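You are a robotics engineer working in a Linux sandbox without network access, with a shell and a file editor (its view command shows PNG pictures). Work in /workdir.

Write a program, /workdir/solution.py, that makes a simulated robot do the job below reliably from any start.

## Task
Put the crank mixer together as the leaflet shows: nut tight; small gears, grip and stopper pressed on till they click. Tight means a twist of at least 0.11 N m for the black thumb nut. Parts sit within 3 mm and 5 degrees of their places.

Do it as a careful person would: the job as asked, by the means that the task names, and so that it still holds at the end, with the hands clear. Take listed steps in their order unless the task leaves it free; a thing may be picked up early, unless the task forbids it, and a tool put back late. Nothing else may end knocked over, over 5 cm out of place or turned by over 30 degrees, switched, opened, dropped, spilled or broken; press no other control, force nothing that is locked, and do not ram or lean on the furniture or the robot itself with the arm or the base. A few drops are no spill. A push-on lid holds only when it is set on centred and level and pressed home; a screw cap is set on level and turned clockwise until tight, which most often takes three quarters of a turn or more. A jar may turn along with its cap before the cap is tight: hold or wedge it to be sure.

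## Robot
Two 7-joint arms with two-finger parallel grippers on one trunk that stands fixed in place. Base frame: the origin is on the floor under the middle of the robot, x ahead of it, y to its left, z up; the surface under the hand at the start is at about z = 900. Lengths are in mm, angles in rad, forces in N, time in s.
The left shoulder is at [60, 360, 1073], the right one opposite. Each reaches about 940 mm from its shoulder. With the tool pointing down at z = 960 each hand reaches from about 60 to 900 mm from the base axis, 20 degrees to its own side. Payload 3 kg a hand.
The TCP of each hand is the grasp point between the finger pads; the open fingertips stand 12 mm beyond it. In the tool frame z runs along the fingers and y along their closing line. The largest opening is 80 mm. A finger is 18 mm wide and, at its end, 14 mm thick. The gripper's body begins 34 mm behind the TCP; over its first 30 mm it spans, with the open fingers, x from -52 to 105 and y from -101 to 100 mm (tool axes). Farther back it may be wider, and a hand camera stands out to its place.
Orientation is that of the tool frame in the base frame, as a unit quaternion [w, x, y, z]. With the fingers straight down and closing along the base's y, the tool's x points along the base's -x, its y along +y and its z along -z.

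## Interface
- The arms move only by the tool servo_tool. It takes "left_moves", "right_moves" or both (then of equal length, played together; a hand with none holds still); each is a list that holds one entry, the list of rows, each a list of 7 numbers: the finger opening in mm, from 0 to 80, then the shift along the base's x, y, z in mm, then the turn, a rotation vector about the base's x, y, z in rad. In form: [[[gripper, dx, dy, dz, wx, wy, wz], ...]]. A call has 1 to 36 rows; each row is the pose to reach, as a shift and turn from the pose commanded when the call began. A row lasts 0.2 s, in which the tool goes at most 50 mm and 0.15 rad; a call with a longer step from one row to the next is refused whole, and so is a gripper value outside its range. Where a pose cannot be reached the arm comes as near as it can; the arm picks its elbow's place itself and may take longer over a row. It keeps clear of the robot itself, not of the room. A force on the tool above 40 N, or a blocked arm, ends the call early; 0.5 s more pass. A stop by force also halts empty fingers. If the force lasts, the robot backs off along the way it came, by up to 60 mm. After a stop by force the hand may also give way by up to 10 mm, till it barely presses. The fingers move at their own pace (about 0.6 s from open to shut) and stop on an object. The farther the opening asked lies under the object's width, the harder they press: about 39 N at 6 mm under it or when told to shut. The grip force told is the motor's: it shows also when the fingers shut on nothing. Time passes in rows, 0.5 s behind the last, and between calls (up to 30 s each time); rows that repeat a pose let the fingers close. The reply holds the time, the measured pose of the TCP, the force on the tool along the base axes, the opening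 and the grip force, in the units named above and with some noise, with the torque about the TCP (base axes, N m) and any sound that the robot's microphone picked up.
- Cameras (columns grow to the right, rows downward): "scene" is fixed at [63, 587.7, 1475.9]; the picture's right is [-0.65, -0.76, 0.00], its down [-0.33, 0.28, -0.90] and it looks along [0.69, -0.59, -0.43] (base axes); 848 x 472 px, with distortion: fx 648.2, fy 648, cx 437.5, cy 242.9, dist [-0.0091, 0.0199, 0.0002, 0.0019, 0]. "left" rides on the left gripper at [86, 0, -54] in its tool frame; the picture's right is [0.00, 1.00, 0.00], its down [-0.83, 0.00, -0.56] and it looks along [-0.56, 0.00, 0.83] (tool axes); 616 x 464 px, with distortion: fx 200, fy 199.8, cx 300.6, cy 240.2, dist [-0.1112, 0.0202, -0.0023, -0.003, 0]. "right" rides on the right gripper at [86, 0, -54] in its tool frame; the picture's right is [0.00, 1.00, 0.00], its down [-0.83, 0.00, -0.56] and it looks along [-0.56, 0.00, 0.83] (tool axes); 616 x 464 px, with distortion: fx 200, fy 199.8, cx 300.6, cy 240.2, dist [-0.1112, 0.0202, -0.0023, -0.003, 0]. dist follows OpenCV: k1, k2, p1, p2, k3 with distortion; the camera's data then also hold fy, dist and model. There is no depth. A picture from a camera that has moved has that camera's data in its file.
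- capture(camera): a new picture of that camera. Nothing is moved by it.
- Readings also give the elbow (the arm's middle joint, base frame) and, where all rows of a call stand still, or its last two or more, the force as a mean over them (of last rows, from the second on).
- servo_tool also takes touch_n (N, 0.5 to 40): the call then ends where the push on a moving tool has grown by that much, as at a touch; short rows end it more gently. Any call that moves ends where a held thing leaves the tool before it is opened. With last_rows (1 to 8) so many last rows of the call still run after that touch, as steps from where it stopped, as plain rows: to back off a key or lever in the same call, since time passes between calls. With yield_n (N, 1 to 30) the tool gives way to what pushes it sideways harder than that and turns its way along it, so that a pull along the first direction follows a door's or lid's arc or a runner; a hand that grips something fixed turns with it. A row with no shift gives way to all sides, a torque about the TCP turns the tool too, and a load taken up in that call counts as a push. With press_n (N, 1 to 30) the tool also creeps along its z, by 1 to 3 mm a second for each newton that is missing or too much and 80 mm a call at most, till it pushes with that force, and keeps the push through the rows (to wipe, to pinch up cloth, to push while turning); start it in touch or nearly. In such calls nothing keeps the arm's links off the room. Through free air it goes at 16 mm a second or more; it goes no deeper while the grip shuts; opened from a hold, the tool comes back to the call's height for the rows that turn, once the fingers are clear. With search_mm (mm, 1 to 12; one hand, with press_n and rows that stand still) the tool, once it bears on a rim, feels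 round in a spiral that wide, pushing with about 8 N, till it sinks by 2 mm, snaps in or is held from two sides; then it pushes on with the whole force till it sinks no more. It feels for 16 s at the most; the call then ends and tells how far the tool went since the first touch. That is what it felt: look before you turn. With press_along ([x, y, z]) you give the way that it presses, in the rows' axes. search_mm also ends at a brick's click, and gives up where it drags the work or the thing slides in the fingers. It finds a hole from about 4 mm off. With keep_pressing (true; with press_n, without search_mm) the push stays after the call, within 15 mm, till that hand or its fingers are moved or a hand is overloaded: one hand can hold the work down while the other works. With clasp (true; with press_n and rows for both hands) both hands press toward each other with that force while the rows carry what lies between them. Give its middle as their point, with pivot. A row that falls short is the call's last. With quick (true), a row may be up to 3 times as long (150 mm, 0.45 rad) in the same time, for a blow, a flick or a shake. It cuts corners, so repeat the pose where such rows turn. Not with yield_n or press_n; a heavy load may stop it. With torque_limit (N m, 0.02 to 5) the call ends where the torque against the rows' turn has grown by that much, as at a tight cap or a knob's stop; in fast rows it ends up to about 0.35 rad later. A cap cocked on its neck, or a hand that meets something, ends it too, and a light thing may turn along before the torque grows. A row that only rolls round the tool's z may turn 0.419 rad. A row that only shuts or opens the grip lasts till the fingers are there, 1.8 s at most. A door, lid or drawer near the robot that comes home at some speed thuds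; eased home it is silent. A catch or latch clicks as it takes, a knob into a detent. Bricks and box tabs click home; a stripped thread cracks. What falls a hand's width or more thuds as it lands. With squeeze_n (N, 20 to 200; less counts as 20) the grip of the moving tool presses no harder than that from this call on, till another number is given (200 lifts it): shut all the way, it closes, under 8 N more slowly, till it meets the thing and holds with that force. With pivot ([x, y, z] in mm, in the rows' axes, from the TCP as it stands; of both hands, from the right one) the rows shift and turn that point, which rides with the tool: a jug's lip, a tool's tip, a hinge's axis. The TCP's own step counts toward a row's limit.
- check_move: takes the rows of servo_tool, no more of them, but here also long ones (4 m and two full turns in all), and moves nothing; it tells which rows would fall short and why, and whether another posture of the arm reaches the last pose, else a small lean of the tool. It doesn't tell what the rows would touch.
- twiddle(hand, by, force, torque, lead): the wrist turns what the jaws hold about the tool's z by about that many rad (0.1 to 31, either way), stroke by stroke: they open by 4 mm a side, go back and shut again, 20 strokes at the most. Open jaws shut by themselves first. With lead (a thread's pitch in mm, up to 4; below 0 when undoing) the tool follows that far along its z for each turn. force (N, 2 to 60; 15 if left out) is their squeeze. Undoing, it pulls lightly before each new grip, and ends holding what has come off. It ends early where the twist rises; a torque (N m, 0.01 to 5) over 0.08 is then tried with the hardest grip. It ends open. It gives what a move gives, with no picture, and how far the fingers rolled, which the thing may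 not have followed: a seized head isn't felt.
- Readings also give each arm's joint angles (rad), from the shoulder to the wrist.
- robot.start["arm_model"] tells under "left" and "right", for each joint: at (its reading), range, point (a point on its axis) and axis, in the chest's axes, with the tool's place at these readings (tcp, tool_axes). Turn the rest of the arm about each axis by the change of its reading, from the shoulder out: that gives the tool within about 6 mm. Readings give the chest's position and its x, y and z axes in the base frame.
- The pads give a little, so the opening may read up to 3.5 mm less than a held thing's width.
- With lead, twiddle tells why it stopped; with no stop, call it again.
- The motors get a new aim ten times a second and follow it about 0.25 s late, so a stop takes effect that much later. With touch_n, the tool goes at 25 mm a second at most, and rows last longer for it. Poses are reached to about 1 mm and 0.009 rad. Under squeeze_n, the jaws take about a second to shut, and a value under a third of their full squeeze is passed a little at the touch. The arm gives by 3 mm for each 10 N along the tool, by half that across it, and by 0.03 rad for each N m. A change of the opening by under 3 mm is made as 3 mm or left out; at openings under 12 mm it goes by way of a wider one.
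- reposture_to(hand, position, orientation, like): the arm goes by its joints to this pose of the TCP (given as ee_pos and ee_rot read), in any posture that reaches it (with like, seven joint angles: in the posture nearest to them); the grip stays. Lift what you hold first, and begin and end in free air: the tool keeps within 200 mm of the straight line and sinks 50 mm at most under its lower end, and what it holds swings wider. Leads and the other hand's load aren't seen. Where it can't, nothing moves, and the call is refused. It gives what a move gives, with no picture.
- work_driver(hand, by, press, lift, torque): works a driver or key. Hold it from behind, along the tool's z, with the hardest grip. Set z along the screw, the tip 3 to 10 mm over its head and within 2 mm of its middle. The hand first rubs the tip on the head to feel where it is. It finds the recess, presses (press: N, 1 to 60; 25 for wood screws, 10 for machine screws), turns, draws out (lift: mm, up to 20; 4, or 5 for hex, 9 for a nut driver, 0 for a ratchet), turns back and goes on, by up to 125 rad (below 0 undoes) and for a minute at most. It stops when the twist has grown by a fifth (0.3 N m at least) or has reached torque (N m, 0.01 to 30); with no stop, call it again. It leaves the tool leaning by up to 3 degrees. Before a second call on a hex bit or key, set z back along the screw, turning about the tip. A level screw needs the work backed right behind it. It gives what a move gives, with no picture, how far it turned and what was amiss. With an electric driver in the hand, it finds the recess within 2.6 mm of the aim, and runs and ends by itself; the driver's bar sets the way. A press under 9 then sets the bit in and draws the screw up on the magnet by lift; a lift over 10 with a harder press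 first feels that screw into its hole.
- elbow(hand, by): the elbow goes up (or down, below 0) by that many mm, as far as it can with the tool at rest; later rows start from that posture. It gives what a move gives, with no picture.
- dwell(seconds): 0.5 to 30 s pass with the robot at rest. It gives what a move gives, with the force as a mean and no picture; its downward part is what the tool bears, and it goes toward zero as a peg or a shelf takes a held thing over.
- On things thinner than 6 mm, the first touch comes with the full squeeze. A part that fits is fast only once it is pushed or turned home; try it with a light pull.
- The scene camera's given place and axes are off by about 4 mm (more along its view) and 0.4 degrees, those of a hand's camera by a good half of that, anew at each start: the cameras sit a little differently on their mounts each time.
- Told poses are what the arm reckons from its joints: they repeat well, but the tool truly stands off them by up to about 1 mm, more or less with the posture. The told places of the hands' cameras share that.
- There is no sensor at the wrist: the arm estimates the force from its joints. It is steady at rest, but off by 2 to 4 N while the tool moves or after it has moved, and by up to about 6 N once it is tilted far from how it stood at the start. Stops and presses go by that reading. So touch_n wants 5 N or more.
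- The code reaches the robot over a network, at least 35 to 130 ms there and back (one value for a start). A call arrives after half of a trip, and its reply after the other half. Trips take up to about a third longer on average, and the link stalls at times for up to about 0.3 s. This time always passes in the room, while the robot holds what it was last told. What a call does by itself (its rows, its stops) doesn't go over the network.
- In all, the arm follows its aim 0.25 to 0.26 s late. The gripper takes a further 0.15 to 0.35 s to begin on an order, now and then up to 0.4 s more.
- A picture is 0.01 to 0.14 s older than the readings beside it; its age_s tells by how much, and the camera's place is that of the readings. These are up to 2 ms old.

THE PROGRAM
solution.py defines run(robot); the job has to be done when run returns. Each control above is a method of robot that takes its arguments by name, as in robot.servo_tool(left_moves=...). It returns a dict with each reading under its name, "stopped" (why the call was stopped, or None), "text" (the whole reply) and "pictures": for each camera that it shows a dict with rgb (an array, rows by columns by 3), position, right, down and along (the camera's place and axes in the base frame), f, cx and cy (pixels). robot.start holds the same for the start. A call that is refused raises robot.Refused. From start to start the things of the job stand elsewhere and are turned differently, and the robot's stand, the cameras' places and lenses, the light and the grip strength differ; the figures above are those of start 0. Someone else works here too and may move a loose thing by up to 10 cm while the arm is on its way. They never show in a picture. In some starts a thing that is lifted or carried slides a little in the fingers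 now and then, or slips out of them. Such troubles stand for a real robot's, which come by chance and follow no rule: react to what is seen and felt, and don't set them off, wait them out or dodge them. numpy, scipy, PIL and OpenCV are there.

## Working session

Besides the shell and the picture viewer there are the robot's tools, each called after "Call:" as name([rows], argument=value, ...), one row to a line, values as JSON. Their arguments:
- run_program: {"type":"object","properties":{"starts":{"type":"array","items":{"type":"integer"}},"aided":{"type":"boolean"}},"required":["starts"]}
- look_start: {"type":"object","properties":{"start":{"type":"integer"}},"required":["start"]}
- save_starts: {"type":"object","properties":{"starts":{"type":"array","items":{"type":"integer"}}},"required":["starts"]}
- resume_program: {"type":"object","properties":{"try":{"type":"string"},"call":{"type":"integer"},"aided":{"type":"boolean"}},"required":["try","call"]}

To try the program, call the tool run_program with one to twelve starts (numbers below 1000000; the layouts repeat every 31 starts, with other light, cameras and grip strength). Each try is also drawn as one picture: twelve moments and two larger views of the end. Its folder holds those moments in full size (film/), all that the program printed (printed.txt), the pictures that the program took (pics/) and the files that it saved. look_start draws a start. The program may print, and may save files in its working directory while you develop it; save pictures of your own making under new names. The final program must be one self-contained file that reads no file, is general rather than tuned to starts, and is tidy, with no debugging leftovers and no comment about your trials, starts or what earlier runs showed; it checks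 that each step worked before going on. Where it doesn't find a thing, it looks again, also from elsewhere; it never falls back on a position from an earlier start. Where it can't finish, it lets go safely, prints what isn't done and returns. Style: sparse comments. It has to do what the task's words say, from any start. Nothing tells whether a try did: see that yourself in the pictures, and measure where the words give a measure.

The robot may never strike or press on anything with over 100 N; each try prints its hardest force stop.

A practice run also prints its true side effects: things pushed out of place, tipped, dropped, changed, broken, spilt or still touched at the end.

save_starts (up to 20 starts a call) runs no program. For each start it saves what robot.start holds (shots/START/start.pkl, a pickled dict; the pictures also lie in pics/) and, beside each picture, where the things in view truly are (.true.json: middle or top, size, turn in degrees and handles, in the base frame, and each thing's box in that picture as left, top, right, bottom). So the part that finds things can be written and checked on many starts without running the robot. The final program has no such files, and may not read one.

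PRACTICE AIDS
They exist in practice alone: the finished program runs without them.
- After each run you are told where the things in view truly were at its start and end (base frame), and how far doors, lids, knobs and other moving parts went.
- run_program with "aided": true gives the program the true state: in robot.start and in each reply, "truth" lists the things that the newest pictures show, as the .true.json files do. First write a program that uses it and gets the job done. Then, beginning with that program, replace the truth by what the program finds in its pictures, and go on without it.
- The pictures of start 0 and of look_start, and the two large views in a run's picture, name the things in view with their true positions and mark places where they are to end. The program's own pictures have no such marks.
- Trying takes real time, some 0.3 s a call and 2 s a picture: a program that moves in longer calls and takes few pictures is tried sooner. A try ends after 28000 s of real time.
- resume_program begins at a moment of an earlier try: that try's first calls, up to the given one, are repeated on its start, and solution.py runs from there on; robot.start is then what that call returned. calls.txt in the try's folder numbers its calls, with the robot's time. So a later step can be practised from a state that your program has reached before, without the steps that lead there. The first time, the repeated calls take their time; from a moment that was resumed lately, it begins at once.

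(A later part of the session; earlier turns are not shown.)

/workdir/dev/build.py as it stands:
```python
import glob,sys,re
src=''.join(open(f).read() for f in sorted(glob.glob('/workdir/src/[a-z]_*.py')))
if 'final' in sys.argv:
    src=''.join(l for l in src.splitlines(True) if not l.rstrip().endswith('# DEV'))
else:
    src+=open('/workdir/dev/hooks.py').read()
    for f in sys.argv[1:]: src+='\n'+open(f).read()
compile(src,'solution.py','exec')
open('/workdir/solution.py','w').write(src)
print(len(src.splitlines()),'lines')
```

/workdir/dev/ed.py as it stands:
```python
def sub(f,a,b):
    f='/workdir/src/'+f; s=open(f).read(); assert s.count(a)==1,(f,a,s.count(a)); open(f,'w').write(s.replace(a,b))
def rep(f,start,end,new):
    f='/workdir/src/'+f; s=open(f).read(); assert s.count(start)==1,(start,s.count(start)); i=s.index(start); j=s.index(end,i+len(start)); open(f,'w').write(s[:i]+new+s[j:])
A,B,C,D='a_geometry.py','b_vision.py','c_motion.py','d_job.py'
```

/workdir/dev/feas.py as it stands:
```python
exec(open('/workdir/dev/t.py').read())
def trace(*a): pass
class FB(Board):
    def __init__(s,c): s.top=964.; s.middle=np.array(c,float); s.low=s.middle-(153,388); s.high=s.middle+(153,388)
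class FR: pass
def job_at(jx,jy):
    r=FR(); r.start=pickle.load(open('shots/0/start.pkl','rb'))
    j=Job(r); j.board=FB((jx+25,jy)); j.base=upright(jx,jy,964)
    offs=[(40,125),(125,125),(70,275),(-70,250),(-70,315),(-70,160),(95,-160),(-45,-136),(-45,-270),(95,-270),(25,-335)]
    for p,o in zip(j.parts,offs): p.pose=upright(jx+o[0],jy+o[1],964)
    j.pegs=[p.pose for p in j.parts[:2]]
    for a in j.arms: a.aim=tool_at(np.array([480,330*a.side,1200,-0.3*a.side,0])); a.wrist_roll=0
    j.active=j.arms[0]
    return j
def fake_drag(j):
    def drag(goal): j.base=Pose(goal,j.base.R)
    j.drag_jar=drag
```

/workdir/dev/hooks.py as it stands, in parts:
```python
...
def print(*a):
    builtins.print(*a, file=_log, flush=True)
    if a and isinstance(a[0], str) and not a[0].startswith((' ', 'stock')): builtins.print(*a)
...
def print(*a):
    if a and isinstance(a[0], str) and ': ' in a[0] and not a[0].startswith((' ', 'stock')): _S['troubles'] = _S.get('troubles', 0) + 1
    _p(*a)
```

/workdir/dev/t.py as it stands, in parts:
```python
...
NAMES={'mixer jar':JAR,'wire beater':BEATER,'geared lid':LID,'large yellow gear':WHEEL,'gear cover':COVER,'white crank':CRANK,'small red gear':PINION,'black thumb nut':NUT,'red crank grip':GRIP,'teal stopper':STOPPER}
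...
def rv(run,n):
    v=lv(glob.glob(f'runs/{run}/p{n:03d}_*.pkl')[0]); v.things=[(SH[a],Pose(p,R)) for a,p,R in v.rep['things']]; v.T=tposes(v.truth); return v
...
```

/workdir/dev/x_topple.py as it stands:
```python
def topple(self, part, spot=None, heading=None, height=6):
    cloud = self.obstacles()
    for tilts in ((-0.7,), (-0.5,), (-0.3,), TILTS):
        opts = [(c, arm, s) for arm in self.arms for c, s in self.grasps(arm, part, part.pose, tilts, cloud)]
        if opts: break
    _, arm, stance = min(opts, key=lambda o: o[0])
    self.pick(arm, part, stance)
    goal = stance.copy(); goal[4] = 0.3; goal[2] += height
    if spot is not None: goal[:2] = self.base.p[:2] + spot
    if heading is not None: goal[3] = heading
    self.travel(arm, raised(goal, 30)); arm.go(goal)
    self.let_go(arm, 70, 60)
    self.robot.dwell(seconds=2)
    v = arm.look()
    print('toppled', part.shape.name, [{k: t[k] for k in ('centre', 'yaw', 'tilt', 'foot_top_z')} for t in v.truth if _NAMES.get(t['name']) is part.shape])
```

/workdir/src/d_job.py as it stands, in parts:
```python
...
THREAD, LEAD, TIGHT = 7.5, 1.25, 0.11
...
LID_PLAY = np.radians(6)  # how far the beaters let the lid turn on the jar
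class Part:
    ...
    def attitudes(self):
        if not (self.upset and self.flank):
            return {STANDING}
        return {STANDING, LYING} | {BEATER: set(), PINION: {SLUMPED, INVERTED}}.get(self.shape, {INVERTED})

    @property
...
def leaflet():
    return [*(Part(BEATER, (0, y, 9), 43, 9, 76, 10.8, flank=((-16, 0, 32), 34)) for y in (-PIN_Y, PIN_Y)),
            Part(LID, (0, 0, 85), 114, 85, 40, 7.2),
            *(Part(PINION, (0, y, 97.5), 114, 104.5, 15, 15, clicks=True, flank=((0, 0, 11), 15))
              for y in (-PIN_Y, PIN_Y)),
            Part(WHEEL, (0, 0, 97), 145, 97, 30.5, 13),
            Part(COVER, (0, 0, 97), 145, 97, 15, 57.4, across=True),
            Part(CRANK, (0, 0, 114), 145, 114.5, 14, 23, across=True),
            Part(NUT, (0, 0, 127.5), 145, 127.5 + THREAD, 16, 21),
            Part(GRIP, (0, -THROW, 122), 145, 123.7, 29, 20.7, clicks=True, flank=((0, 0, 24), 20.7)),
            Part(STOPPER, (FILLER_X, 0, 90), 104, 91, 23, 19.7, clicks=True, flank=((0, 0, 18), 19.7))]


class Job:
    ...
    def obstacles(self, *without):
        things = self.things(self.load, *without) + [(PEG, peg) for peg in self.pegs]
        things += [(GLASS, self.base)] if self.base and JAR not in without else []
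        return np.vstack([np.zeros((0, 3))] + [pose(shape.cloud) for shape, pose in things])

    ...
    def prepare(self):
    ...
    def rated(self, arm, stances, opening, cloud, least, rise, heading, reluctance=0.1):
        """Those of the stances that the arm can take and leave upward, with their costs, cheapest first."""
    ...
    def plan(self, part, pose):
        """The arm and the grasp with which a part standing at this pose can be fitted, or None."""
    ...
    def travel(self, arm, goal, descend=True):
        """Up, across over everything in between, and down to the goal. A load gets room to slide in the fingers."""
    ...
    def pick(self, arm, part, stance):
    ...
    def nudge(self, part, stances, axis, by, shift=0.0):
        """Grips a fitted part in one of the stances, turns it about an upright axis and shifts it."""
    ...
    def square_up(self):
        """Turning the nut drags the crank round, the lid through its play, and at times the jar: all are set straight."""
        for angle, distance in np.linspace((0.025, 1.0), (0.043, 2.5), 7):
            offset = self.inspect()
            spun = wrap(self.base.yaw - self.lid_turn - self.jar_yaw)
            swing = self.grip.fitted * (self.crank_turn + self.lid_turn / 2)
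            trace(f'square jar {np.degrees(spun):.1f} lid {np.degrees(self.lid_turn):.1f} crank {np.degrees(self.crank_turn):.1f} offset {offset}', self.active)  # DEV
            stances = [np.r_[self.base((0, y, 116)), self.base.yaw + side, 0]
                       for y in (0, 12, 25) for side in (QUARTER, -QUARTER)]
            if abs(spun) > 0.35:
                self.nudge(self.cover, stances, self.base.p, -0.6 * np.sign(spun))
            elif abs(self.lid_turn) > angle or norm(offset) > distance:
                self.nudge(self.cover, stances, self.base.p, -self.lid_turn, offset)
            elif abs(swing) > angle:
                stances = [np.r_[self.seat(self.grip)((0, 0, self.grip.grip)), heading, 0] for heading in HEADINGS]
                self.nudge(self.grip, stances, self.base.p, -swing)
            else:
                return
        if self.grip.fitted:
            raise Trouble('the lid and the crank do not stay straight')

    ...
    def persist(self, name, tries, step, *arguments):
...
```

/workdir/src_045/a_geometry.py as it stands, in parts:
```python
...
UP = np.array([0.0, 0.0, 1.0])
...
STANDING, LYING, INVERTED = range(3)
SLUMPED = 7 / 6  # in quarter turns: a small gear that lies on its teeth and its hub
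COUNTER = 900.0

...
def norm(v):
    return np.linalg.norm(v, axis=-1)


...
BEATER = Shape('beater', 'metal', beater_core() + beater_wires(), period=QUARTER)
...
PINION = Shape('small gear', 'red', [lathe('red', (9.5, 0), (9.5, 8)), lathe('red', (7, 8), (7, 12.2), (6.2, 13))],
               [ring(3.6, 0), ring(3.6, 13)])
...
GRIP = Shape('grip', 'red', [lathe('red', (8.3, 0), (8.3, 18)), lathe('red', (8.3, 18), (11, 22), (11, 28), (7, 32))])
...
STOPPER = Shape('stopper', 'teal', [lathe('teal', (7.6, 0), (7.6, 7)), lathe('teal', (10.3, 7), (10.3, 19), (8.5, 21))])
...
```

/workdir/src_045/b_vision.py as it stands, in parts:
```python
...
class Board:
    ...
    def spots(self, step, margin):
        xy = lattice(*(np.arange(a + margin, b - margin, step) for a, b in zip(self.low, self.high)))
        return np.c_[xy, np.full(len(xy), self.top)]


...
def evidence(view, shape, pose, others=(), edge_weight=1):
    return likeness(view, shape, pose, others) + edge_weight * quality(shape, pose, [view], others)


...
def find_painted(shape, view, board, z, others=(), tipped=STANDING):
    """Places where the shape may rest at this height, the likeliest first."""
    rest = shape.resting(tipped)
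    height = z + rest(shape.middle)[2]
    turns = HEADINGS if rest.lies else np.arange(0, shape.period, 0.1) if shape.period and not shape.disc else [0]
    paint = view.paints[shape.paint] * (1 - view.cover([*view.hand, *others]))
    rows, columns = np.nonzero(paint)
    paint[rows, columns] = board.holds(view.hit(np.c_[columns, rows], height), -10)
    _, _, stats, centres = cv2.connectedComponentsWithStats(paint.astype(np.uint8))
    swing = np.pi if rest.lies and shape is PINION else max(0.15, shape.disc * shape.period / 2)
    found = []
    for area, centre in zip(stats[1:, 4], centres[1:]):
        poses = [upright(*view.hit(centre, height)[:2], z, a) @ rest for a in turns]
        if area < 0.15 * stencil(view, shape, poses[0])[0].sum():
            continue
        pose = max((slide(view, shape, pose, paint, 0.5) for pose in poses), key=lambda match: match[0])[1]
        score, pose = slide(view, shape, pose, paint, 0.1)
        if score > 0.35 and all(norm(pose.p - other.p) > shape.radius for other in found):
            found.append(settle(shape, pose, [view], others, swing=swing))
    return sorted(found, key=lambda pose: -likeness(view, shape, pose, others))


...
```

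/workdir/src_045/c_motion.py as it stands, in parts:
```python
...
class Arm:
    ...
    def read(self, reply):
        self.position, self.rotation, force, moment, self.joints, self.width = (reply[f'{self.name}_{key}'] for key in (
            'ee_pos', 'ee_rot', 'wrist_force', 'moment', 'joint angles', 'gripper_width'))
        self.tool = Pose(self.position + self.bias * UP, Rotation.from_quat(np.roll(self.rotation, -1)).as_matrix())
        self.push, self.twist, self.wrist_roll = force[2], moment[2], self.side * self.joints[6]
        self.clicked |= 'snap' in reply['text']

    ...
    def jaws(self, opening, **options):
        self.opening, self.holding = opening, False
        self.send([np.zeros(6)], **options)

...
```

```bash
cd /workdir; cat dev/x_topple.py > dev/x_rest.py; cat >> dev/x_rest.py <<'E'

def carry_out(self):
    self.prepare()
    for part in self.parts:
        if part is self.parts[1] and self.base.p[1] < 20:
            topple(self, part, (-60, 200 if self.base.p[0] > 680 else 230), None)
            print('TEST toppled')
        if part in self.parts[-2:]:
            arm, stance = self.plan(part, part.pose); self.pick(arm, part, stance)
            rng = np.random.default_rng(int(abs(arm.tool.p).sum() * 100)); cloud = self.obstacles()
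            for spot in rng.permutation(self.board.spots(10, 70)):
                if norm((cloud - spot)[:, :2]).min() < 50 or not 90 < self.base.p[1] - spot[1] < 300: continue
                o = self.rated(arm, [np.r_[spot + rng.uniform(58, 64) * UP, h, -1.3] for h in arm.side * np.array([1.05, 1.3, 1.55])], 35, cloud, 5, 80, arm.stance[3], 1)
                if o: break
            print('   dev drop at', o[0][1])
            self.travel(arm, o[0][1]); arm.jaws(45)
        self.persist(part.shape.name, 12, self.assemble, part)
        if part in (self.nut, self.parts[-1]):
            self.persist('alignment', 3, self.square_up)
Job.carry_out = carry_out
E
python3 dev/build.py dev/x_rest.py
```

```text
1807 lines
```

Call:
run_program(starts=[183,186,189,193], aided=true)

```text
start 183: the program ran to its end; ended at 860 s after 452 calls; force stops 0; side effects: none; picture: runs/047_start183/film.png
truly, at the start (base frame, mm): mixer jar middle [660.0, 40.0, 1010.0], turned -90.0 degrees; wire beater middle [785.0, 165.0, 1013.0], turned -90.0 degrees; wire beater middle [700.0, 165.0, 1013.0], turned -90.0 degrees; geared lid middle [730.0, 315.0, 991.0], turned -90.0 degrees; large yellow gear middle [590.0, 200.0, 979.0], turned -90.0 degrees; gear cover middle [755.0, -120.0, 973.0], turned -90.0 degrees; white crank middle [615.0, -119.0, 976.0], turned -90.0 degrees; small red gear middle [590.0, 355.0, 970.0], turned -90.0 degrees; small red gear middle [590.0, 290.0, 970.0], turned -90.0 degrees; black thumb nut middle [615.0, -230.0, 972.0], turned -90.0 degrees; red crank grip middle [755.0, -230.0, 980.0], turned -90.0 degrees; teal stopper middle [685.0, -295.0, 974.0], turned -90.0 degrees; kitchen scale tare button middle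 [664.0, 465.0, 919.0], slid to -0.0 (shut 0.0, open 2.0); pastry board middle [685.0, 40.0, 942.0], turned -90.0 degrees
truly, at the end (base frame, mm): mixer jar middle [659.0, 40.0, 1010.0], turned -95.0 degrees; wire beater middle [662.0, 67.0, 1023.0], turned -96.0 degrees; wire beater middle [657.0, 13.0, 1022.0], turned -97.0 degrees; geared lid middle [659.0, 41.0, 1076.0], turned -94.0 degrees; gear cover middle [659.0, 41.0, 1070.0], turned -94.0 degrees; white crank middle [657.0, 17.0, 1091.0], turned -95.0 degrees; black thumb nut middle [659.0, 41.0, 1100.0], turned -76.0 degrees; red crank grip middle [655.0, -12.0, 1103.0], turned -38.0 degrees; teal stopper middle [614.0, 44.0, 1065.0], turned -15.0 degrees; kitchen scale middle [750.0, 520.0, 909.0], turned -90.0 degrees; silicone spatula middle [590.0, 720.0, 906.0], turned -90.0 degrees
truly, parts that move: kitchen scale tare button slides from 0 (shut) to 2 (open) mm: -0 at the start, -0 to -0 on the way, -0 at the end; dial turns from 0 (shut) to 355 (open) degrees: 0 at the start, 0 to 0 on the way, 0 at the end
stopper: it has been moved
stopper: it has been moved
The mixer is assembled.

start 186: the program ran to its end; ended at 973 s after 499 calls; force stops 0; side effects: none; picture: runs/047_start186/film.png
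truly, at the start (base frame, mm): mixer jar middle [710.0, -10.0, 1010.0], turned -90.0 degrees; wire beater middle [835.0, 115.0, 1013.0], turned -90.0 degrees; wire beater middle [750.0, 115.0, 1013.0], turned -90.0 degrees; geared lid middle [780.0, 265.0, 991.0], turned -90.0 degrees; large yellow gear middle [640.0, 150.0, 979.0], turned -90.0 degrees; gear cover middle [805.0, -170.0, 973.0], turned -90.0 degrees; white crank middle [665.0, -169.0, 976.0], turned -90.0 degrees; small red gear middle [640.0, 305.0, 970.0], turned -90.0 degrees; small red gear middle [640.0, 240.0, 970.0], turned -90.0 degrees; black thumb nut middle [665.0, -280.0, 972.0], turned -90.0 degrees; red crank grip middle [805.0, -280.0, 980.0], turned -90.0 degrees; teal stopper middle [735.0, -345.0, 974.0], turned -90.0 degrees; kitchen scale tare button middle [714.0, 415.0, 919.0], slid to -0.0 (shut 0.0, open 2.0); pastry board middle [735.0, -10.0, 942.0], turned -90.0 degrees
truly, at the end (base frame, mm): mixer jar middle [691.0, 0.0, 1010.0], turned -90.0 degrees; wire beater middle [691.0, 27.0, 1023.0], turned -91.0 degrees; wire beater middle [691.0, -27.0, 1023.0], turned -92.0 degrees; geared lid middle [691.0, 0.0, 1076.0], turned -92.0 degrees; gear cover middle [691.0, 0.0, 1070.0], turned -91.0 degrees; white crank middle [691.0, -24.0, 1091.0], turned -91.0 degrees; black thumb nut middle [691.0, 0.0, 1100.0], turned -93.0 degrees; red crank grip middle [690.0, -52.0, 1103.0], turned -50.0 degrees; teal stopper middle [646.0, 1.0, 1065.0], turned 92.0 degrees; silicone spatula middle [640.0, 670.0, 906.0], turned -90.0 degrees; kitchen scale middle [800.0, 470.0, 909.0], turned -90.0 degrees
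truly, parts that move: kitchen scale tare button slides from 0 (shut) to 2 (open) mm: -0 at the start, -0 to -0 on the way, -0 at the end; dial turns from 0 (shut) to 355 (open) degrees: 0 at the start, 0 to 0 on the way, 0 at the end
toppled beater [{'centre': [633.0, 176.0, 984.0], 'yaw': -61.0, 'tilt': 92, 'foot_top_z': [958.0, 1011.0]}, {'centre': [691.0, -26.0, 1022.0], 'yaw': -91.0, 'tilt': 0, 'foot_top_z': [973.0, 1072.0]}]
TEST toppled
beater: it is not where it was
beater: it has been moved
stopper: it has been moved
stopper: it has been moved
The mixer is assembled.

start 189: the program ran to its end; ended at 979 s after 450 calls; force stops 0; side effects: none; picture: runs/047_start189/film.png
truly, at the start (base frame, mm): mixer jar middle [660.0, 90.0, 1010.0], turned -90.0 degrees; wire beater middle [785.0, 215.0, 1013.0], turned -90.0 degrees; wire beater middle [700.0, 215.0, 1013.0], turned -90.0 degrees; geared lid middle [730.0, 365.0, 991.0], turned -90.0 degrees; large yellow gear middle [590.0, 250.0, 979.0], turned -90.0 degrees; gear cover middle [755.0, -70.0, 973.0], turned -90.0 degrees; white crank middle [615.0, -69.0, 976.0], turned -90.0 degrees; small red gear middle [590.0, 405.0, 970.0], turned -90.0 degrees; small red gear middle [590.0, 340.0, 970.0], turned -90.0 degrees; black thumb nut middle [615.0, -180.0, 972.0], turned -90.0 degrees; red crank grip middle [755.0, -180.0, 980.0], turned -90.0 degrees; teal stopper middle [685.0, -245.0, 974.0], turned -90.0 degrees; kitchen scale tare button middle [664.0, 515.0, 919.0], slid to -0.0 (shut 0.0, open 2.0); pastry board middle [685.0, 90.0, 942.0], turned -90.0 degrees
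truly, at the end (base frame, mm): mixer jar middle [650.0, 80.0, 1010.0], turned -91.0 degrees; wire beater middle [650.0, 107.0, 1022.0], turned -89.0 degrees; wire beater middle [650.0, 53.0, 1022.0], turned -92.0 degrees; geared lid middle [650.0, 80.0, 1076.0], turned -91.0 degrees; gear cover middle [650.0, 80.0, 1070.0], turned -90.0 degrees; white crank middle [649.0, 56.0, 1091.0], turned -90.0 degrees; black thumb nut middle [650.0, 80.0, 1100.0], turned -91.0 degrees; red crank grip middle [649.0, 28.0, 1103.0], turned -57.0 degrees; teal stopper middle [632.0, -95.0, 975.0], turned 30.0 degrees; pastry board middle [685.0, 90.0, 942.0], turned -90.0 degrees; kitchen scale middle [750.0, 570.0, 909.0], turned -90.0 degrees
truly, parts that move: kitchen scale tare button slides from 0 (shut) to 2 (open) mm: -0 at the start, -0 to -0 on the way, -0 at the end; dial turns from 0 (shut) to 355 (open) degrees: 0 at the start, 0 to 0 on the way, 0 at the end
lid: it slipped out of the fingers
lid: it slipped out of the fingers
large gear: it slipped out of the fingers
stopper: it has been moved
stopper: it has been moved
stopper: it has been moved
stopper: it has been moved
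stopper: it has been moved
stopper: it has been moved
stopper: it has been moved
stopper: it has been moved
stopper: it has been moved
stopper: it has been moved
stopper: it has been moved
stopper: it has been moved
Stopped: gave up on the stopper. Not fitted: stopper

start 193: the program ran to its end; ended at 1182 s after 569 calls; force stops 0; side effects: none; picture: runs/047_start193/film.png
truly, at the start (base frame, mm): mixer jar middle [660.0, -60.0, 1010.0], turned -90.0 degrees; wire beater middle [785.0, 65.0, 1013.0], turned -90.0 degrees; wire beater middle [700.0, 65.0, 1013.0], turned -90.0 degrees; geared lid middle [730.0, 215.0, 991.0], turned -90.0 degrees; large yellow gear middle [590.0, 100.0, 979.0], turned -90.0 degrees; gear cover middle [755.0, -220.0, 973.0], turned -90.0 degrees; white crank middle [615.0, -219.0, 976.0], turned -90.0 degrees; small red gear middle [590.0, 255.0, 970.0], turned -90.0 degrees; small red gear middle [590.0, 190.0, 970.0], turned -90.0 degrees; black thumb nut middle [615.0, -330.0, 972.0], turned -90.0 degrees; red crank grip middle [755.0, -330.0, 980.0], turned -90.0 degrees; teal stopper middle [685.0, -395.0, 974.0], turned -90.0 degrees; pastry board middle [685.0, -60.0, 942.0], turned -90.0 degrees; kitchen scale tare button middle [664.0, 365.0, 919.0], slid to -0.0 (shut 0.0, open 2.0)
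truly, at the end (base frame, mm): mixer jar middle [653.0, -66.0, 1010.0], turned -103.0 degrees; wire beater middle [658.0, -39.0, 1023.0], turned -104.0 degrees; wire beater middle [648.0, -92.0, 1023.0], turned -104.0 degrees; geared lid middle [653.0, -66.0, 1076.0], turned -98.0 degrees; gear cover middle [653.0, -66.0, 1070.0], turned -97.0 degrees; white crank middle [650.0, -89.0, 1091.0], turned -96.0 degrees; black thumb nut middle [653.0, -66.0, 1100.0], turned -99.0 degrees; red crank grip middle [647.0, -118.0, 1103.0], turned 121.0 degrees; teal stopper middle [608.0, -60.0, 1065.0], turned 68.0 degrees; silicone spatula middle [590.0, 620.0, 906.0], turned -90.0 degrees; kitchen scale middle [750.0, 420.0, 909.0], turned -90.0 degrees
truly, parts that move: kitchen scale tare button slides from 0 (shut) to 2 (open) mm: -0 at the start, -0 to -0 on the way, -0 at the end; dial turns from 0 (shut) to 355 (open) degrees: 0 at the start, 0 to 0 on the way, 0 at the end
toppled beater [{'centre': [595.0, 168.0, 981.0], 'yaw': -85.0, 'tilt': 92, 'foot_top_z': [960.0, 1002.0]}, {'centre': [660.0, -87.0, 1022.0], 'yaw': -90.0, 'tilt': 0, 'foot_top_z': [973.0, 1072.0]}]
TEST toppled
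beater: it is not where it was
stopper: it has been moved
stopper: it does not go onto its seat
The mixer is assembled.
```

```bash
cd /workdir; echo == 189; tac runs/047_start189/log.txt | awk '{print} /dev drop/{exit}' | tac | grep -v "check jar\|aim off\|wandered\|raised\|it has been" | cut -c1-120 | head -24; echo == 193; grep -n "square\|twist\|: it\|foot\|dev drop\|stock\|lower dz" runs/047_start193/log.txt | cut -c1-110 | awk '/twist/{f=1} f'
```

```text
== 189
   dev drop at [ 638.   -106.   1027.46   -1.05   -1.3 ]
stock top 963.6 bias -0.3 missing [] cpu 42: stopper err [-0.2 -0.7 -1.1] tilt 65 TIPPED1 -59 (30.0)
 odd {('teal stopper', (632.0, -95.0, 975.0), 65)}
   #109 part stopper L0.82 q0.50 err [-0.2  0.5 -0.9] tilt 65
 t892 right plan stopper [632.35 -94.58 988.72   0.     0.3 ]
   #110 part stopper L0.85 q0.49 err [-0.2 -0.  -1.1] tilt 65 TIPPED1 -51 (30.0)
   #111 part stopper L0.82 q0.48 err [ 0.4  0.1 -0.9] tilt 65
 t908 right plan stopper [632.36 -95.22 988.72   0.     0.3 ]
   #112 part stopper L0.86 q0.49 err [-0.3 -0.4 -1.1] tilt 65 TIPPED1 -51 (30.0)
   #113 part stopper L0.81 q0.47 err [-0.2 -0.5 -0.9] tilt 65
 t922 right plan stopper [631.52 -95.13 988.72   0.     0.3 ]
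   #114 part stopper L0.85 q0.49 err [-0.4  0.3 -1.1] tilt 65 TIPPED1 -52 (30.0)
   #115 part stopper L0.80 q0.47 err [-0.2 -0.4 -0.9] tilt 65
 t938 right plan stopper [631.6  -95.12 988.72   0.     0.3 ]
   #116 part stopper L0.84 q0.49 err [-0.7 -0.  -1.1] tilt 65 TIPPED1 -51 (30.0)
   #117 part stopper L0.79 q0.47 err [-0.  -0.3 -0.9] tilt 65
 t953 right plan stopper [631.8  -95.16 988.72   0.     0.3 ]
   #118 part stopper L0.86 q0.50 err [ 0.3 -0.3 -1.1] tilt 65 TIPPED1 -51 (30.0)
   #119 part stopper L0.84 q0.47 err [ 0.  -0.7 -0.9] tilt 65
 t968 right plan stopper [631.47 -95.49 988.72   0.     0.3 ]
   #120 part stopper L0.85 q0.49 err [-0.5  0.  -1.1] tilt 65 TIPPED1 -52 (30.0)
Stopped: gave up on the stopper. Not fitted: stopper
== 193
148: t613 right twist 0.189 idle 0.038 dz 144.3 F7.6 w21.1
153:   #80 foot jar L0.21 q0.61 err [-0.9  0.1  0.8] yaw -5.5
156:   #81 foot jar L0.16 q0.60 err [ 0.5 -0.5  0.8] yaw -5.0
157: t629 right square jar -0.7 lid -6.0 crank 1.0 offset [-0.03  0.06  0.  ]
160:   #82 foot jar L0.21 q0.61 err [-0.8 -0.   0.8] yaw -0.7
163:   #83 foot jar L0.16 q0.59 err [ 0.6 -0.5  0.8] yaw -0.4
164: t650 right square jar -0.7 lid -1.3 crank 1.7 offset [0.06 0.02 0.  ]
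167:   dev drop at [ 688.   -244.   1022.99   -1.05   -1.3 ]
168:stock top 964.8 bias 0.2 missing [] cpu 33: grip err [-0.7 -0.3  1.8] tilt 83 TIPPED1 118 (-144.0)
173: t746 right lower dz -0.3 F1.5 w20.9
185: t769 right lower dz 0.4 F3.3 w20.8
195:   dev drop at [ 638.   -304.   1028.07   -1.05   -1.3 ]
196:stock top 964.8 bias 0.2 missing [] cpu 30: stopper err [-0.5 -0.6  0.1] tilt 66 TIPPED1 -65 (30.0)
200:stopper: it has been moved
210: t890 right lower dz 7.1 F2.2 w21.3
211: t891 right lower dz 6.8 F2.9 w21.3
213: t910 right lower dz 4.3 F2.4 w21.1
221: t922 right lower dz 7.0 F1.0 w21.1
222: t924 right lower dz 6.9 F0.2 w21.1
224: t942 right lower dz 8.7 F1.7 w13.3
225:stopper: it does not go onto its seat
227: t955 right lower dz -6.3 F3.6 w12.8
228:stock top 964.8 bias 0.2 missing [] cpu 32: stopper err [-0.4 -0.1  0.1] tilt 90 TIPPED1 -105 (-18.0)
234: t1027 right lower dz -0.3 F1.8 w19.5
239: t1054 right lower dz -0.3 F0.4 w19.9
249: t1082 right lower dz 0.5 F2.0 w19.8
258:   #137 foot jar L0.17 q0.63 err [-0.2  0.9  0.8] yaw 1.7
261:   #138 foot jar L0.16 q0.60 err [-0.1  0.1  0.8] yaw 2.3
262: t1105 right square jar -6.5 lid -6.0 crank -0.3 offset [ 1.26 -0.31  0.  ]
265:   #139 foot jar L0.16 q0.58 err [0.8 0.6 0.8] yaw 6.5
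268:   #140 foot jar L0.17 q0.59 err [0.8 0.1 0.8] yaw 5.8
269: t1130 left square jar -6.5 lid -1.8 crank 0.5 offset [0.93 0.11 0.  ]
272:   #141 foot jar L0.15 q0.59 err [0.6 0.6 0.8] yaw 5.1
275:   #142 foot jar L0.17 q0.60 err [1.1 0.2 0.8] yaw 4.1
276: t1153 left square jar -6.5 lid -2.4 crank 1.1 offset [0.86 0.06 0.  ]
279:   #143 foot jar L0.15 q0.59 err [0.7 0.5 0.8] yaw 5.6
282:   #144 foot jar L0.17 q0.59 err [0.9 0.1 0.8] yaw 4.8
283: t1176 left square jar -6.5 lid -1.8 crank 1.7 offset [0.81 0.17 0.  ]
```

```bash
cd /workdir; cat > /tmp/e6.py <<'E'
exec(open('/workdir/dev/ed.py').read())
sub(A,"""SLUMPED = 7 / 6  # in quarter turns: a small gear that lies on its teeth and its hub
""","""PROPPED, SLUMPED = 0.72, 1.17  # in quarter turns: a stopper on its plug and its rim, a small gear on its teeth and its hub
""")
sub(D,"""        return {STANDING, LYING} | {BEATER: set(), PINION: {SLUMPED, INVERTED}}.get(self.shape, {INVERTED})
""","""        further = {BEATER: [], PINION: [SLUMPED, INVERTED], STOPPER: [PROPPED, INVERTED]}
        return {STANDING, LYING, *further.get(self.shape, [INVERTED])}
""")
sub(D,"127.5 + THREAD, 16, 21),","127.5 + THREAD, 16, 21, flank=((0, 0, 10), 21)),")
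sub(D,"""        for angle, distance in np.linspace((0.025, 1.0), (0.043, 2.5), 7):
""","""        for attempt, (angle, distance) in enumerate(np.linspace((0.025, 1.0), (0.043, 2.5), 7)):
""")
sub(D,"""            elif abs(self.lid_turn) > angle or norm(offset) > distance:
""","""            elif self.grip.fitted and not attempt and abs(self.lid_turn) > 0.6 * LID_PLAY:
                # After a knock the jar may have turned too. Only at the end of its play is the lid's turn known.
                self.nudge(self.cover, stances, self.base.p, -2 * LID_PLAY)
            elif abs(self.lid_turn) > angle or norm(offset) > distance:
""")
E
python3 /tmp/e6.py; cat > /tmp/t7.py <<'E'
exec(open('/workdir/dev/t.py').read())
exec(open('/workdir/dev/feas.py').read())
import os
def test(run,name,shape):
    L=open(f'runs/{run}/log.txt').read()
    for n in sorted({int(m) for m in re.findall(r'#(\d+) part '+name,L)})[:9]:
        v=rv(run,n); t=[t for t in v.truth if NAMES.get(t['name']) is shape]
        P=[p for s,p in v.things if s is shape][0]; top=v.rep['top']; b=FB((P.p[0],P.p[1])); b.top=top
        others=[(s,p) for s,p in v.things if s is not shape]; out=[]
        for a in (0,0.72,1,2):
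            f=[p for p in find_painted(shape,v,b,top,others,a) if norm(p.p-P.p)<40]
            out.append(max([evidence(v,shape,p,others,3) for p in f],default=0))
        print(run,n,'true',t[0].get('tilt') if t else '?',np.round(out,2),'steep' if (v.eye-P.p)[2]>0.87*norm(v.eye-P.p) else '')
for r in ('047_start189','047_start193','047_start183','041_start171'): test(r,'stopper',STOPPER)
E
python3 /tmp/t7.py
```

```text
047_start189 102 true 0 [2.63 1.8  1.49 2.69] steep
047_start189 103 true 0 [2.77 2.65 2.27 2.55] 
047_start189 109 true 65 [2.31 2.27 1.85 2.25] steep
047_start189 110 true 65 [1.94 2.37 2.32 2.04] steep
047_start189 111 true 65 [2.25 2.28 1.79 2.19] steep
047_start189 112 true 65 [1.95 2.39 2.33 2.02] steep
047_start189 113 true 65 [2.23 2.3  1.82 2.18] steep
047_start189 114 true 65 [1.95 2.36 2.31 2.03] steep
047_start189 115 true 65 [2.22 2.28 1.81 2.16] steep
047_start193 101 true 0 [2.7  2.48 2.13 2.54] 
047_start193 102 true 0 [2.72 1.86 2.18 2.5 ] 
047_start193 108 true 66 [2.32 2.25 1.77 2.27] steep
047_start193 109 true 66 [2.08 2.64 2.02 1.76] steep
047_start193 110 true 66 [2.11 2.59 2.   1.66] 
047_start193 122 true 90 [2.55 2.65 2.41 2.55] steep
047_start193 123 true 90 [2.52 2.94 2.85 2.54] 
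047_start193 126 true 90 [2.17 2.58 2.6  2.48] 
047_start193 127 true 90 [2.   2.42 2.37 1.87] steep
047_start183 79 true 0 [2.47 1.61 1.43 2.52] steep
047_start183 80 true 0 [2.55 2.36 2.26 2.23] 
047_start183 86 true 180 [2.73 1.91 1.51 2.75] steep
047_start183 87 true 180 [2.32 2.48 2.07 2.45] 
047_start183 88 true 180 [2.77 1.82 1.49 2.85] steep
047_start183 89 true 180 [2.72 1.82 1.45 2.82] steep
047_start183 92 true 90 [1.34 0.88 2.62 1.41] 
047_start183 93 true 90 [2.27 2.46 2.3  2.22] steep
047_start183 94 true 90 [2.04 2.46 2.42 1.93] steep
041_start171 81 true 0 [2.5  1.75 1.46 2.55] steep
041_start171 82 true 0 [2.61 2.51 2.11 2.39] 
041_start171 88 true 0 [2.51 1.69 1.42 2.58] steep
041_start171 89 true 0 [2.61 2.48 2.07 2.4 ] 
```

```bash
cd /workdir; sed -i 's/(0,0.72,1,2)/(0,0.72,0.85,2)/' /tmp/t7.py; python3 /tmp/t7.py | grep -v " 11[2-5] " | cut -c5- | sed 's/start//'
```

```text
189 102 true 0 [2.63 1.8  1.63 2.69] steep
189 103 true 0 [2.77 2.65 2.45 2.55] 
189 109 true 65 [2.31 2.27 1.94 2.25] steep
189 110 true 65 [1.94 2.37 1.93 2.04] steep
189 111 true 65 [2.25 2.28 2.   2.19] steep
193 101 true 0 [2.7  2.48 2.27 2.54] 
193 102 true 0 [2.72 1.86 2.04 2.5 ] 
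193 108 true 66 [2.32 2.25 2.01 2.27] steep
193 109 true 66 [2.08 2.64 2.42 1.76] steep
193 110 true 66 [2.11 2.59 2.37 1.66] 
193 122 true 90 [2.55 2.65 2.53 2.55] steep
193 123 true 90 [2.52 2.94 3.06 2.54] 
193 126 true 90 [2.17 2.58 2.69 2.48] 
193 127 true 90 [2.   2.42 2.41 1.87] steep
183 79 true 0 [2.47 1.61 1.69 2.52] steep
183 80 true 0 [2.55 2.36 2.31 2.23] 
183 86 true 180 [2.73 1.91 1.75 2.75] steep
183 87 true 180 [2.32 2.48 2.37 2.45] 
183 88 true 180 [2.77 1.82 1.54 2.85] steep
183 89 true 180 [2.72 1.82 1.52 2.82] steep
183 92 true 90 [1.34 0.88 1.5  1.41] 
183 93 true 90 [2.27 2.46 2.33 2.22] steep
183 94 true 90 [2.04 2.46 2.27 1.93] steep
171 81 true 0 [2.5  1.75 1.64 2.55] steep
171 82 true 0 [2.61 2.51 2.3  2.39] 
171 88 true 0 [2.51 1.69 1.53 2.58] steep
171 89 true 0 [2.61 2.48 2.3  2.4 ] 
```

```bash
cd /workdir; cat > /tmp/e7.py <<'E'
exec(open('/workdir/dev/ed.py').read())
sub(B,"np.pi if rest.lies and shape is PINION else","np.pi if rest.lies and shape is not GRIP else")
E
python3 /tmp/e7.py; python3 - <<'E'
s=open('/tmp/t7.py').read()
s=s.replace("(0,0.72,0.85,2)","(0,0.72,0.85,1,2)").replace("out=[]","out=[];ys=[]").replace("default=0))","default=0))\n            if 0<a<2 and f: ys.append(int(np.degrees(max(f,key=lambda p:evidence(v,shape,p,others,3)).yaw)))").replace("np.round(out,2),","np.round(out,2),ys,t[0]['yaw'] if t else '',")
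open('/tmp/t7.py','w').write(s)
E
python3 /tmp/t7.py | grep -v " 11[2-5] " | cut -c5- | sed 's/start//; s/true//' | tr -s ' '
```

```text
189 102 0 [2.63 2.26 2.15 2.04 2.69] [-1, -1, -167] -90.0 steep
189 103 0 [2.77 2.65 2.45 2.27 2.55] [-6, 0, 0] -90.0 
189 109 65 [2.31 2.27 2.01 1.85 2.25] [-60, -61, -60] 30.0 steep
189 110 65 [1.94 2.37 2.05 2.32 2.04] [-60, 154, -51] 30.0 steep
189 111 65 [2.25 2.28 1.95 1.79 2.19] [-60, 137, -60] 30.0 steep
193 101 0 [2.7 2.5 2.32 2.17 2.54] [0, 0, -179] -90.0 
193 102 0 [2.72 2.59 2.39 2.18 2.5 ] [-5, -5, 174] -90.0 
193 108 66 [2.32 2.25 2.01 1.77 2.27] [-59, -59, -60] 30.0 steep
193 109 66 [2.08 2.64 2.4 2. 1.76] [-58, -58, 54] 30.0 steep
193 110 66 [2.11 2.59 2.37 2.02 1.66] [-57, -66, 54] 30.0 
193 122 90 [2.55 2.65 2.53 2.41 2.55] [-105, -105, -105] -18.0 steep
193 123 90 [2.52 2.94 3.06 2.85 2.54] [-105, -106, -105] -18.0 
193 126 90 [2.17 2.58 2.69 2.6 2.48] [0, 0, 0] 89.0 
193 127 90 [2. 2.42 2.41 2.37 1.87] [0, 0, 0] 89.0 steep
183 79 0 [2.47 2.15 2.02 1.95 2.52] [-1, -1, 176] -90.0 steep
183 80 0 [2.55 2.36 2.31 2.26 2.23] [-7, -7, 160] -90.0 
183 86 180 [2.73 1.94 1.92 1.59 2.75] [0, 1, -57] 14.0 steep
183 87 180 [2.32 2.48 2.37 2.22 2.45] [-9, -13, -14] 14.0 
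183 88 180 [2.77 1.98 1.88 1.67 2.85] [-1, -1, 2] 14.0 steep
183 89 180 [2.72 1.99 1.86 1.75 2.82] [1, 3, -13] 14.0 steep
183 92 90 [1.34 0. 1.5 2.62 1.41] [-139, 31] -59.0 
183 93 90 [2.27 2.46 2.33 2.3 2.22] [30, 30, 29] -59.0 steep
183 94 90 [2.04 2.46 2.27 2.42 1.93] [30, 30, 30] -59.0 steep
171 81 0 [2.5 2.16 2.06 1.97 2.55] [0, 1, 169] -90.0 steep
171 82 0 [2.61 2.51 2.3 2.11 2.39] [-6, -5, 175] -90.0 
171 88 0 [2.51 2.19 2.08 1.94 2.58] [0, -3, 168] -77.0 steep
171 89 0 [2.61 2.48 2.3 2.07 2.4 ] [0, -5, -178] -77.0 
```

```bash
cd /workdir && ls && ls dev src && wc -l src/* && cat dev/build.py dev/ed.py dev/x_rest.py
```

```text
dev
pics
runs
shots
solution.py
src
src_023
src_027
src_028
src_034
src_039
src_045
start0
tab.py
dev:
aided.py
audit_lid.py
base.py
build.py
cam.py
ed.py
exp_head.py
feas.py
fingercal.py
fix27.pkl
hooks.py
judge.py
lib.py
m039.py
meas.py
mont.py
mount011.pkl
mounts.pkl
png.py
seg.pkl
sim_jar.py
sim_near.py
sim_plan.py
solution_023.py
solution_027.py
solution_034.py
solution_039.py
state.py
t.py
x_drag.py
x_drop.py
x_elbow.py
x_flip.py
x_near.py
x_rest.py
x_slip.py
x_spin.py
x_t1.py
x_test.py
x_topple.py

src:
a_geometry.py
b_vision.py
c_motion.py
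d_job.py
  275 src/a_geometry.py
  306 src/b_vision.py
  196 src/c_motion.py
  920 src/d_job.py
 1697 total
import glob,sys,re
src=''.join(open(f).read() for f in sorted(glob.glob('/workdir/src/[a-z]_*.py')))
if 'final' in sys.argv:
    src=''.join(l for l in src.splitlines(True) if not l.rstrip().endswith('# DEV'))
else:
    src+=open('/workdir/dev/hooks.py').read()
    for f in sys.argv[1:]: src+='\n'+open(f).read()
compile(src,'solution.py','exec')
open('/workdir/solution.py','w').write(src)
print(len(src.splitlines()),'lines')
def sub(f,a,b):
    f='/workdir/src/'+f; s=open(f).read(); assert s.count(a)==1,(f,a,s.count(a)); open(f,'w').write(s.replace(a,b))
def rep(f,start,end,new):
    f='/workdir/src/'+f; s=open(f).read(); assert s.count(start)==1,(start,s.count(start)); i=s.index(start); j=s.index(end,i+len(start)); open(f,'w').write(s[:i]+new+s[j:])
A,B,C,D='a_geometry.py','b_vision.py','c_motion.py','d_job.py'
def topple(self, part, spot=None, heading=None, height=6):
    cloud = self.obstacles()
    for tilts in ((-0.7,), (-0.5,), (-0.3,), TILTS):
        opts = [(c, arm, s) for arm in self.arms for c, s in self.grasps(arm, part, part.pose, tilts, cloud)]
        if opts: break
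    _, arm, stance = min(opts, key=lambda o: o[0])
    self.pick(arm, part, stance)
    goal = stance.copy(); goal[4] = 0.3; goal[2] += height
    if spot is not None: goal[:2] = self.base.p[:2] + spot
    if heading is not None: goal[3] = heading
    self.travel(arm, raised(goal, 30)); arm.go(goal)
    self.let_go(arm, 70, 60)
    self.robot.dwell(seconds=2)
    v = arm.look()
    print('toppled', part.shape.name, [{k: t[k] for k in ('centre', 'yaw', 'tilt', 'foot_top_z')} for t in v.truth if _NAMES.get(t['name']) is part.shape])

def carry_out(self):
    self.prepare()
    for part in self.parts:
        if part is self.parts[1] and self.base.p[1] < 20:
            topple(self, part, (-60, 200 if self.base.p[0] > 680 else 230), None)
            print('TEST toppled')
        if part in self.parts[-2:]:
            arm, stance = self.plan(part, part.pose); self.pick(arm, part, stance)
            rng = np.random.default_rng(int(abs(arm.tool.p).sum() * 100)); cloud = self.obstacles()
            for spot in rng.permutation(self.board.spots(10, 70)):
                if norm((cloud - spot)[:, :2]).min() < 50 or not 90 < self.base.p[1] - spot[1] < 300: continue
                o = self.rated(arm, [np.r_[spot + rng.uniform(58, 64) * UP, h, -1.3] for h in arm.side * np.array([1.05, 1.3, 1.55])], 35, cloud, 5, 80, arm.stance[3], 1)
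                if o: break
            print('   dev drop at', o[0][1])
            self.travel(arm, o[0][1]); arm.jaws(45)
        self.persist(part.shape.name, 12, self.assemble, part)
        if part in (self.nut, self.parts[-1]):
            self.persist('alignment', 3, self.square_up)
Job.carry_out = carry_out
```

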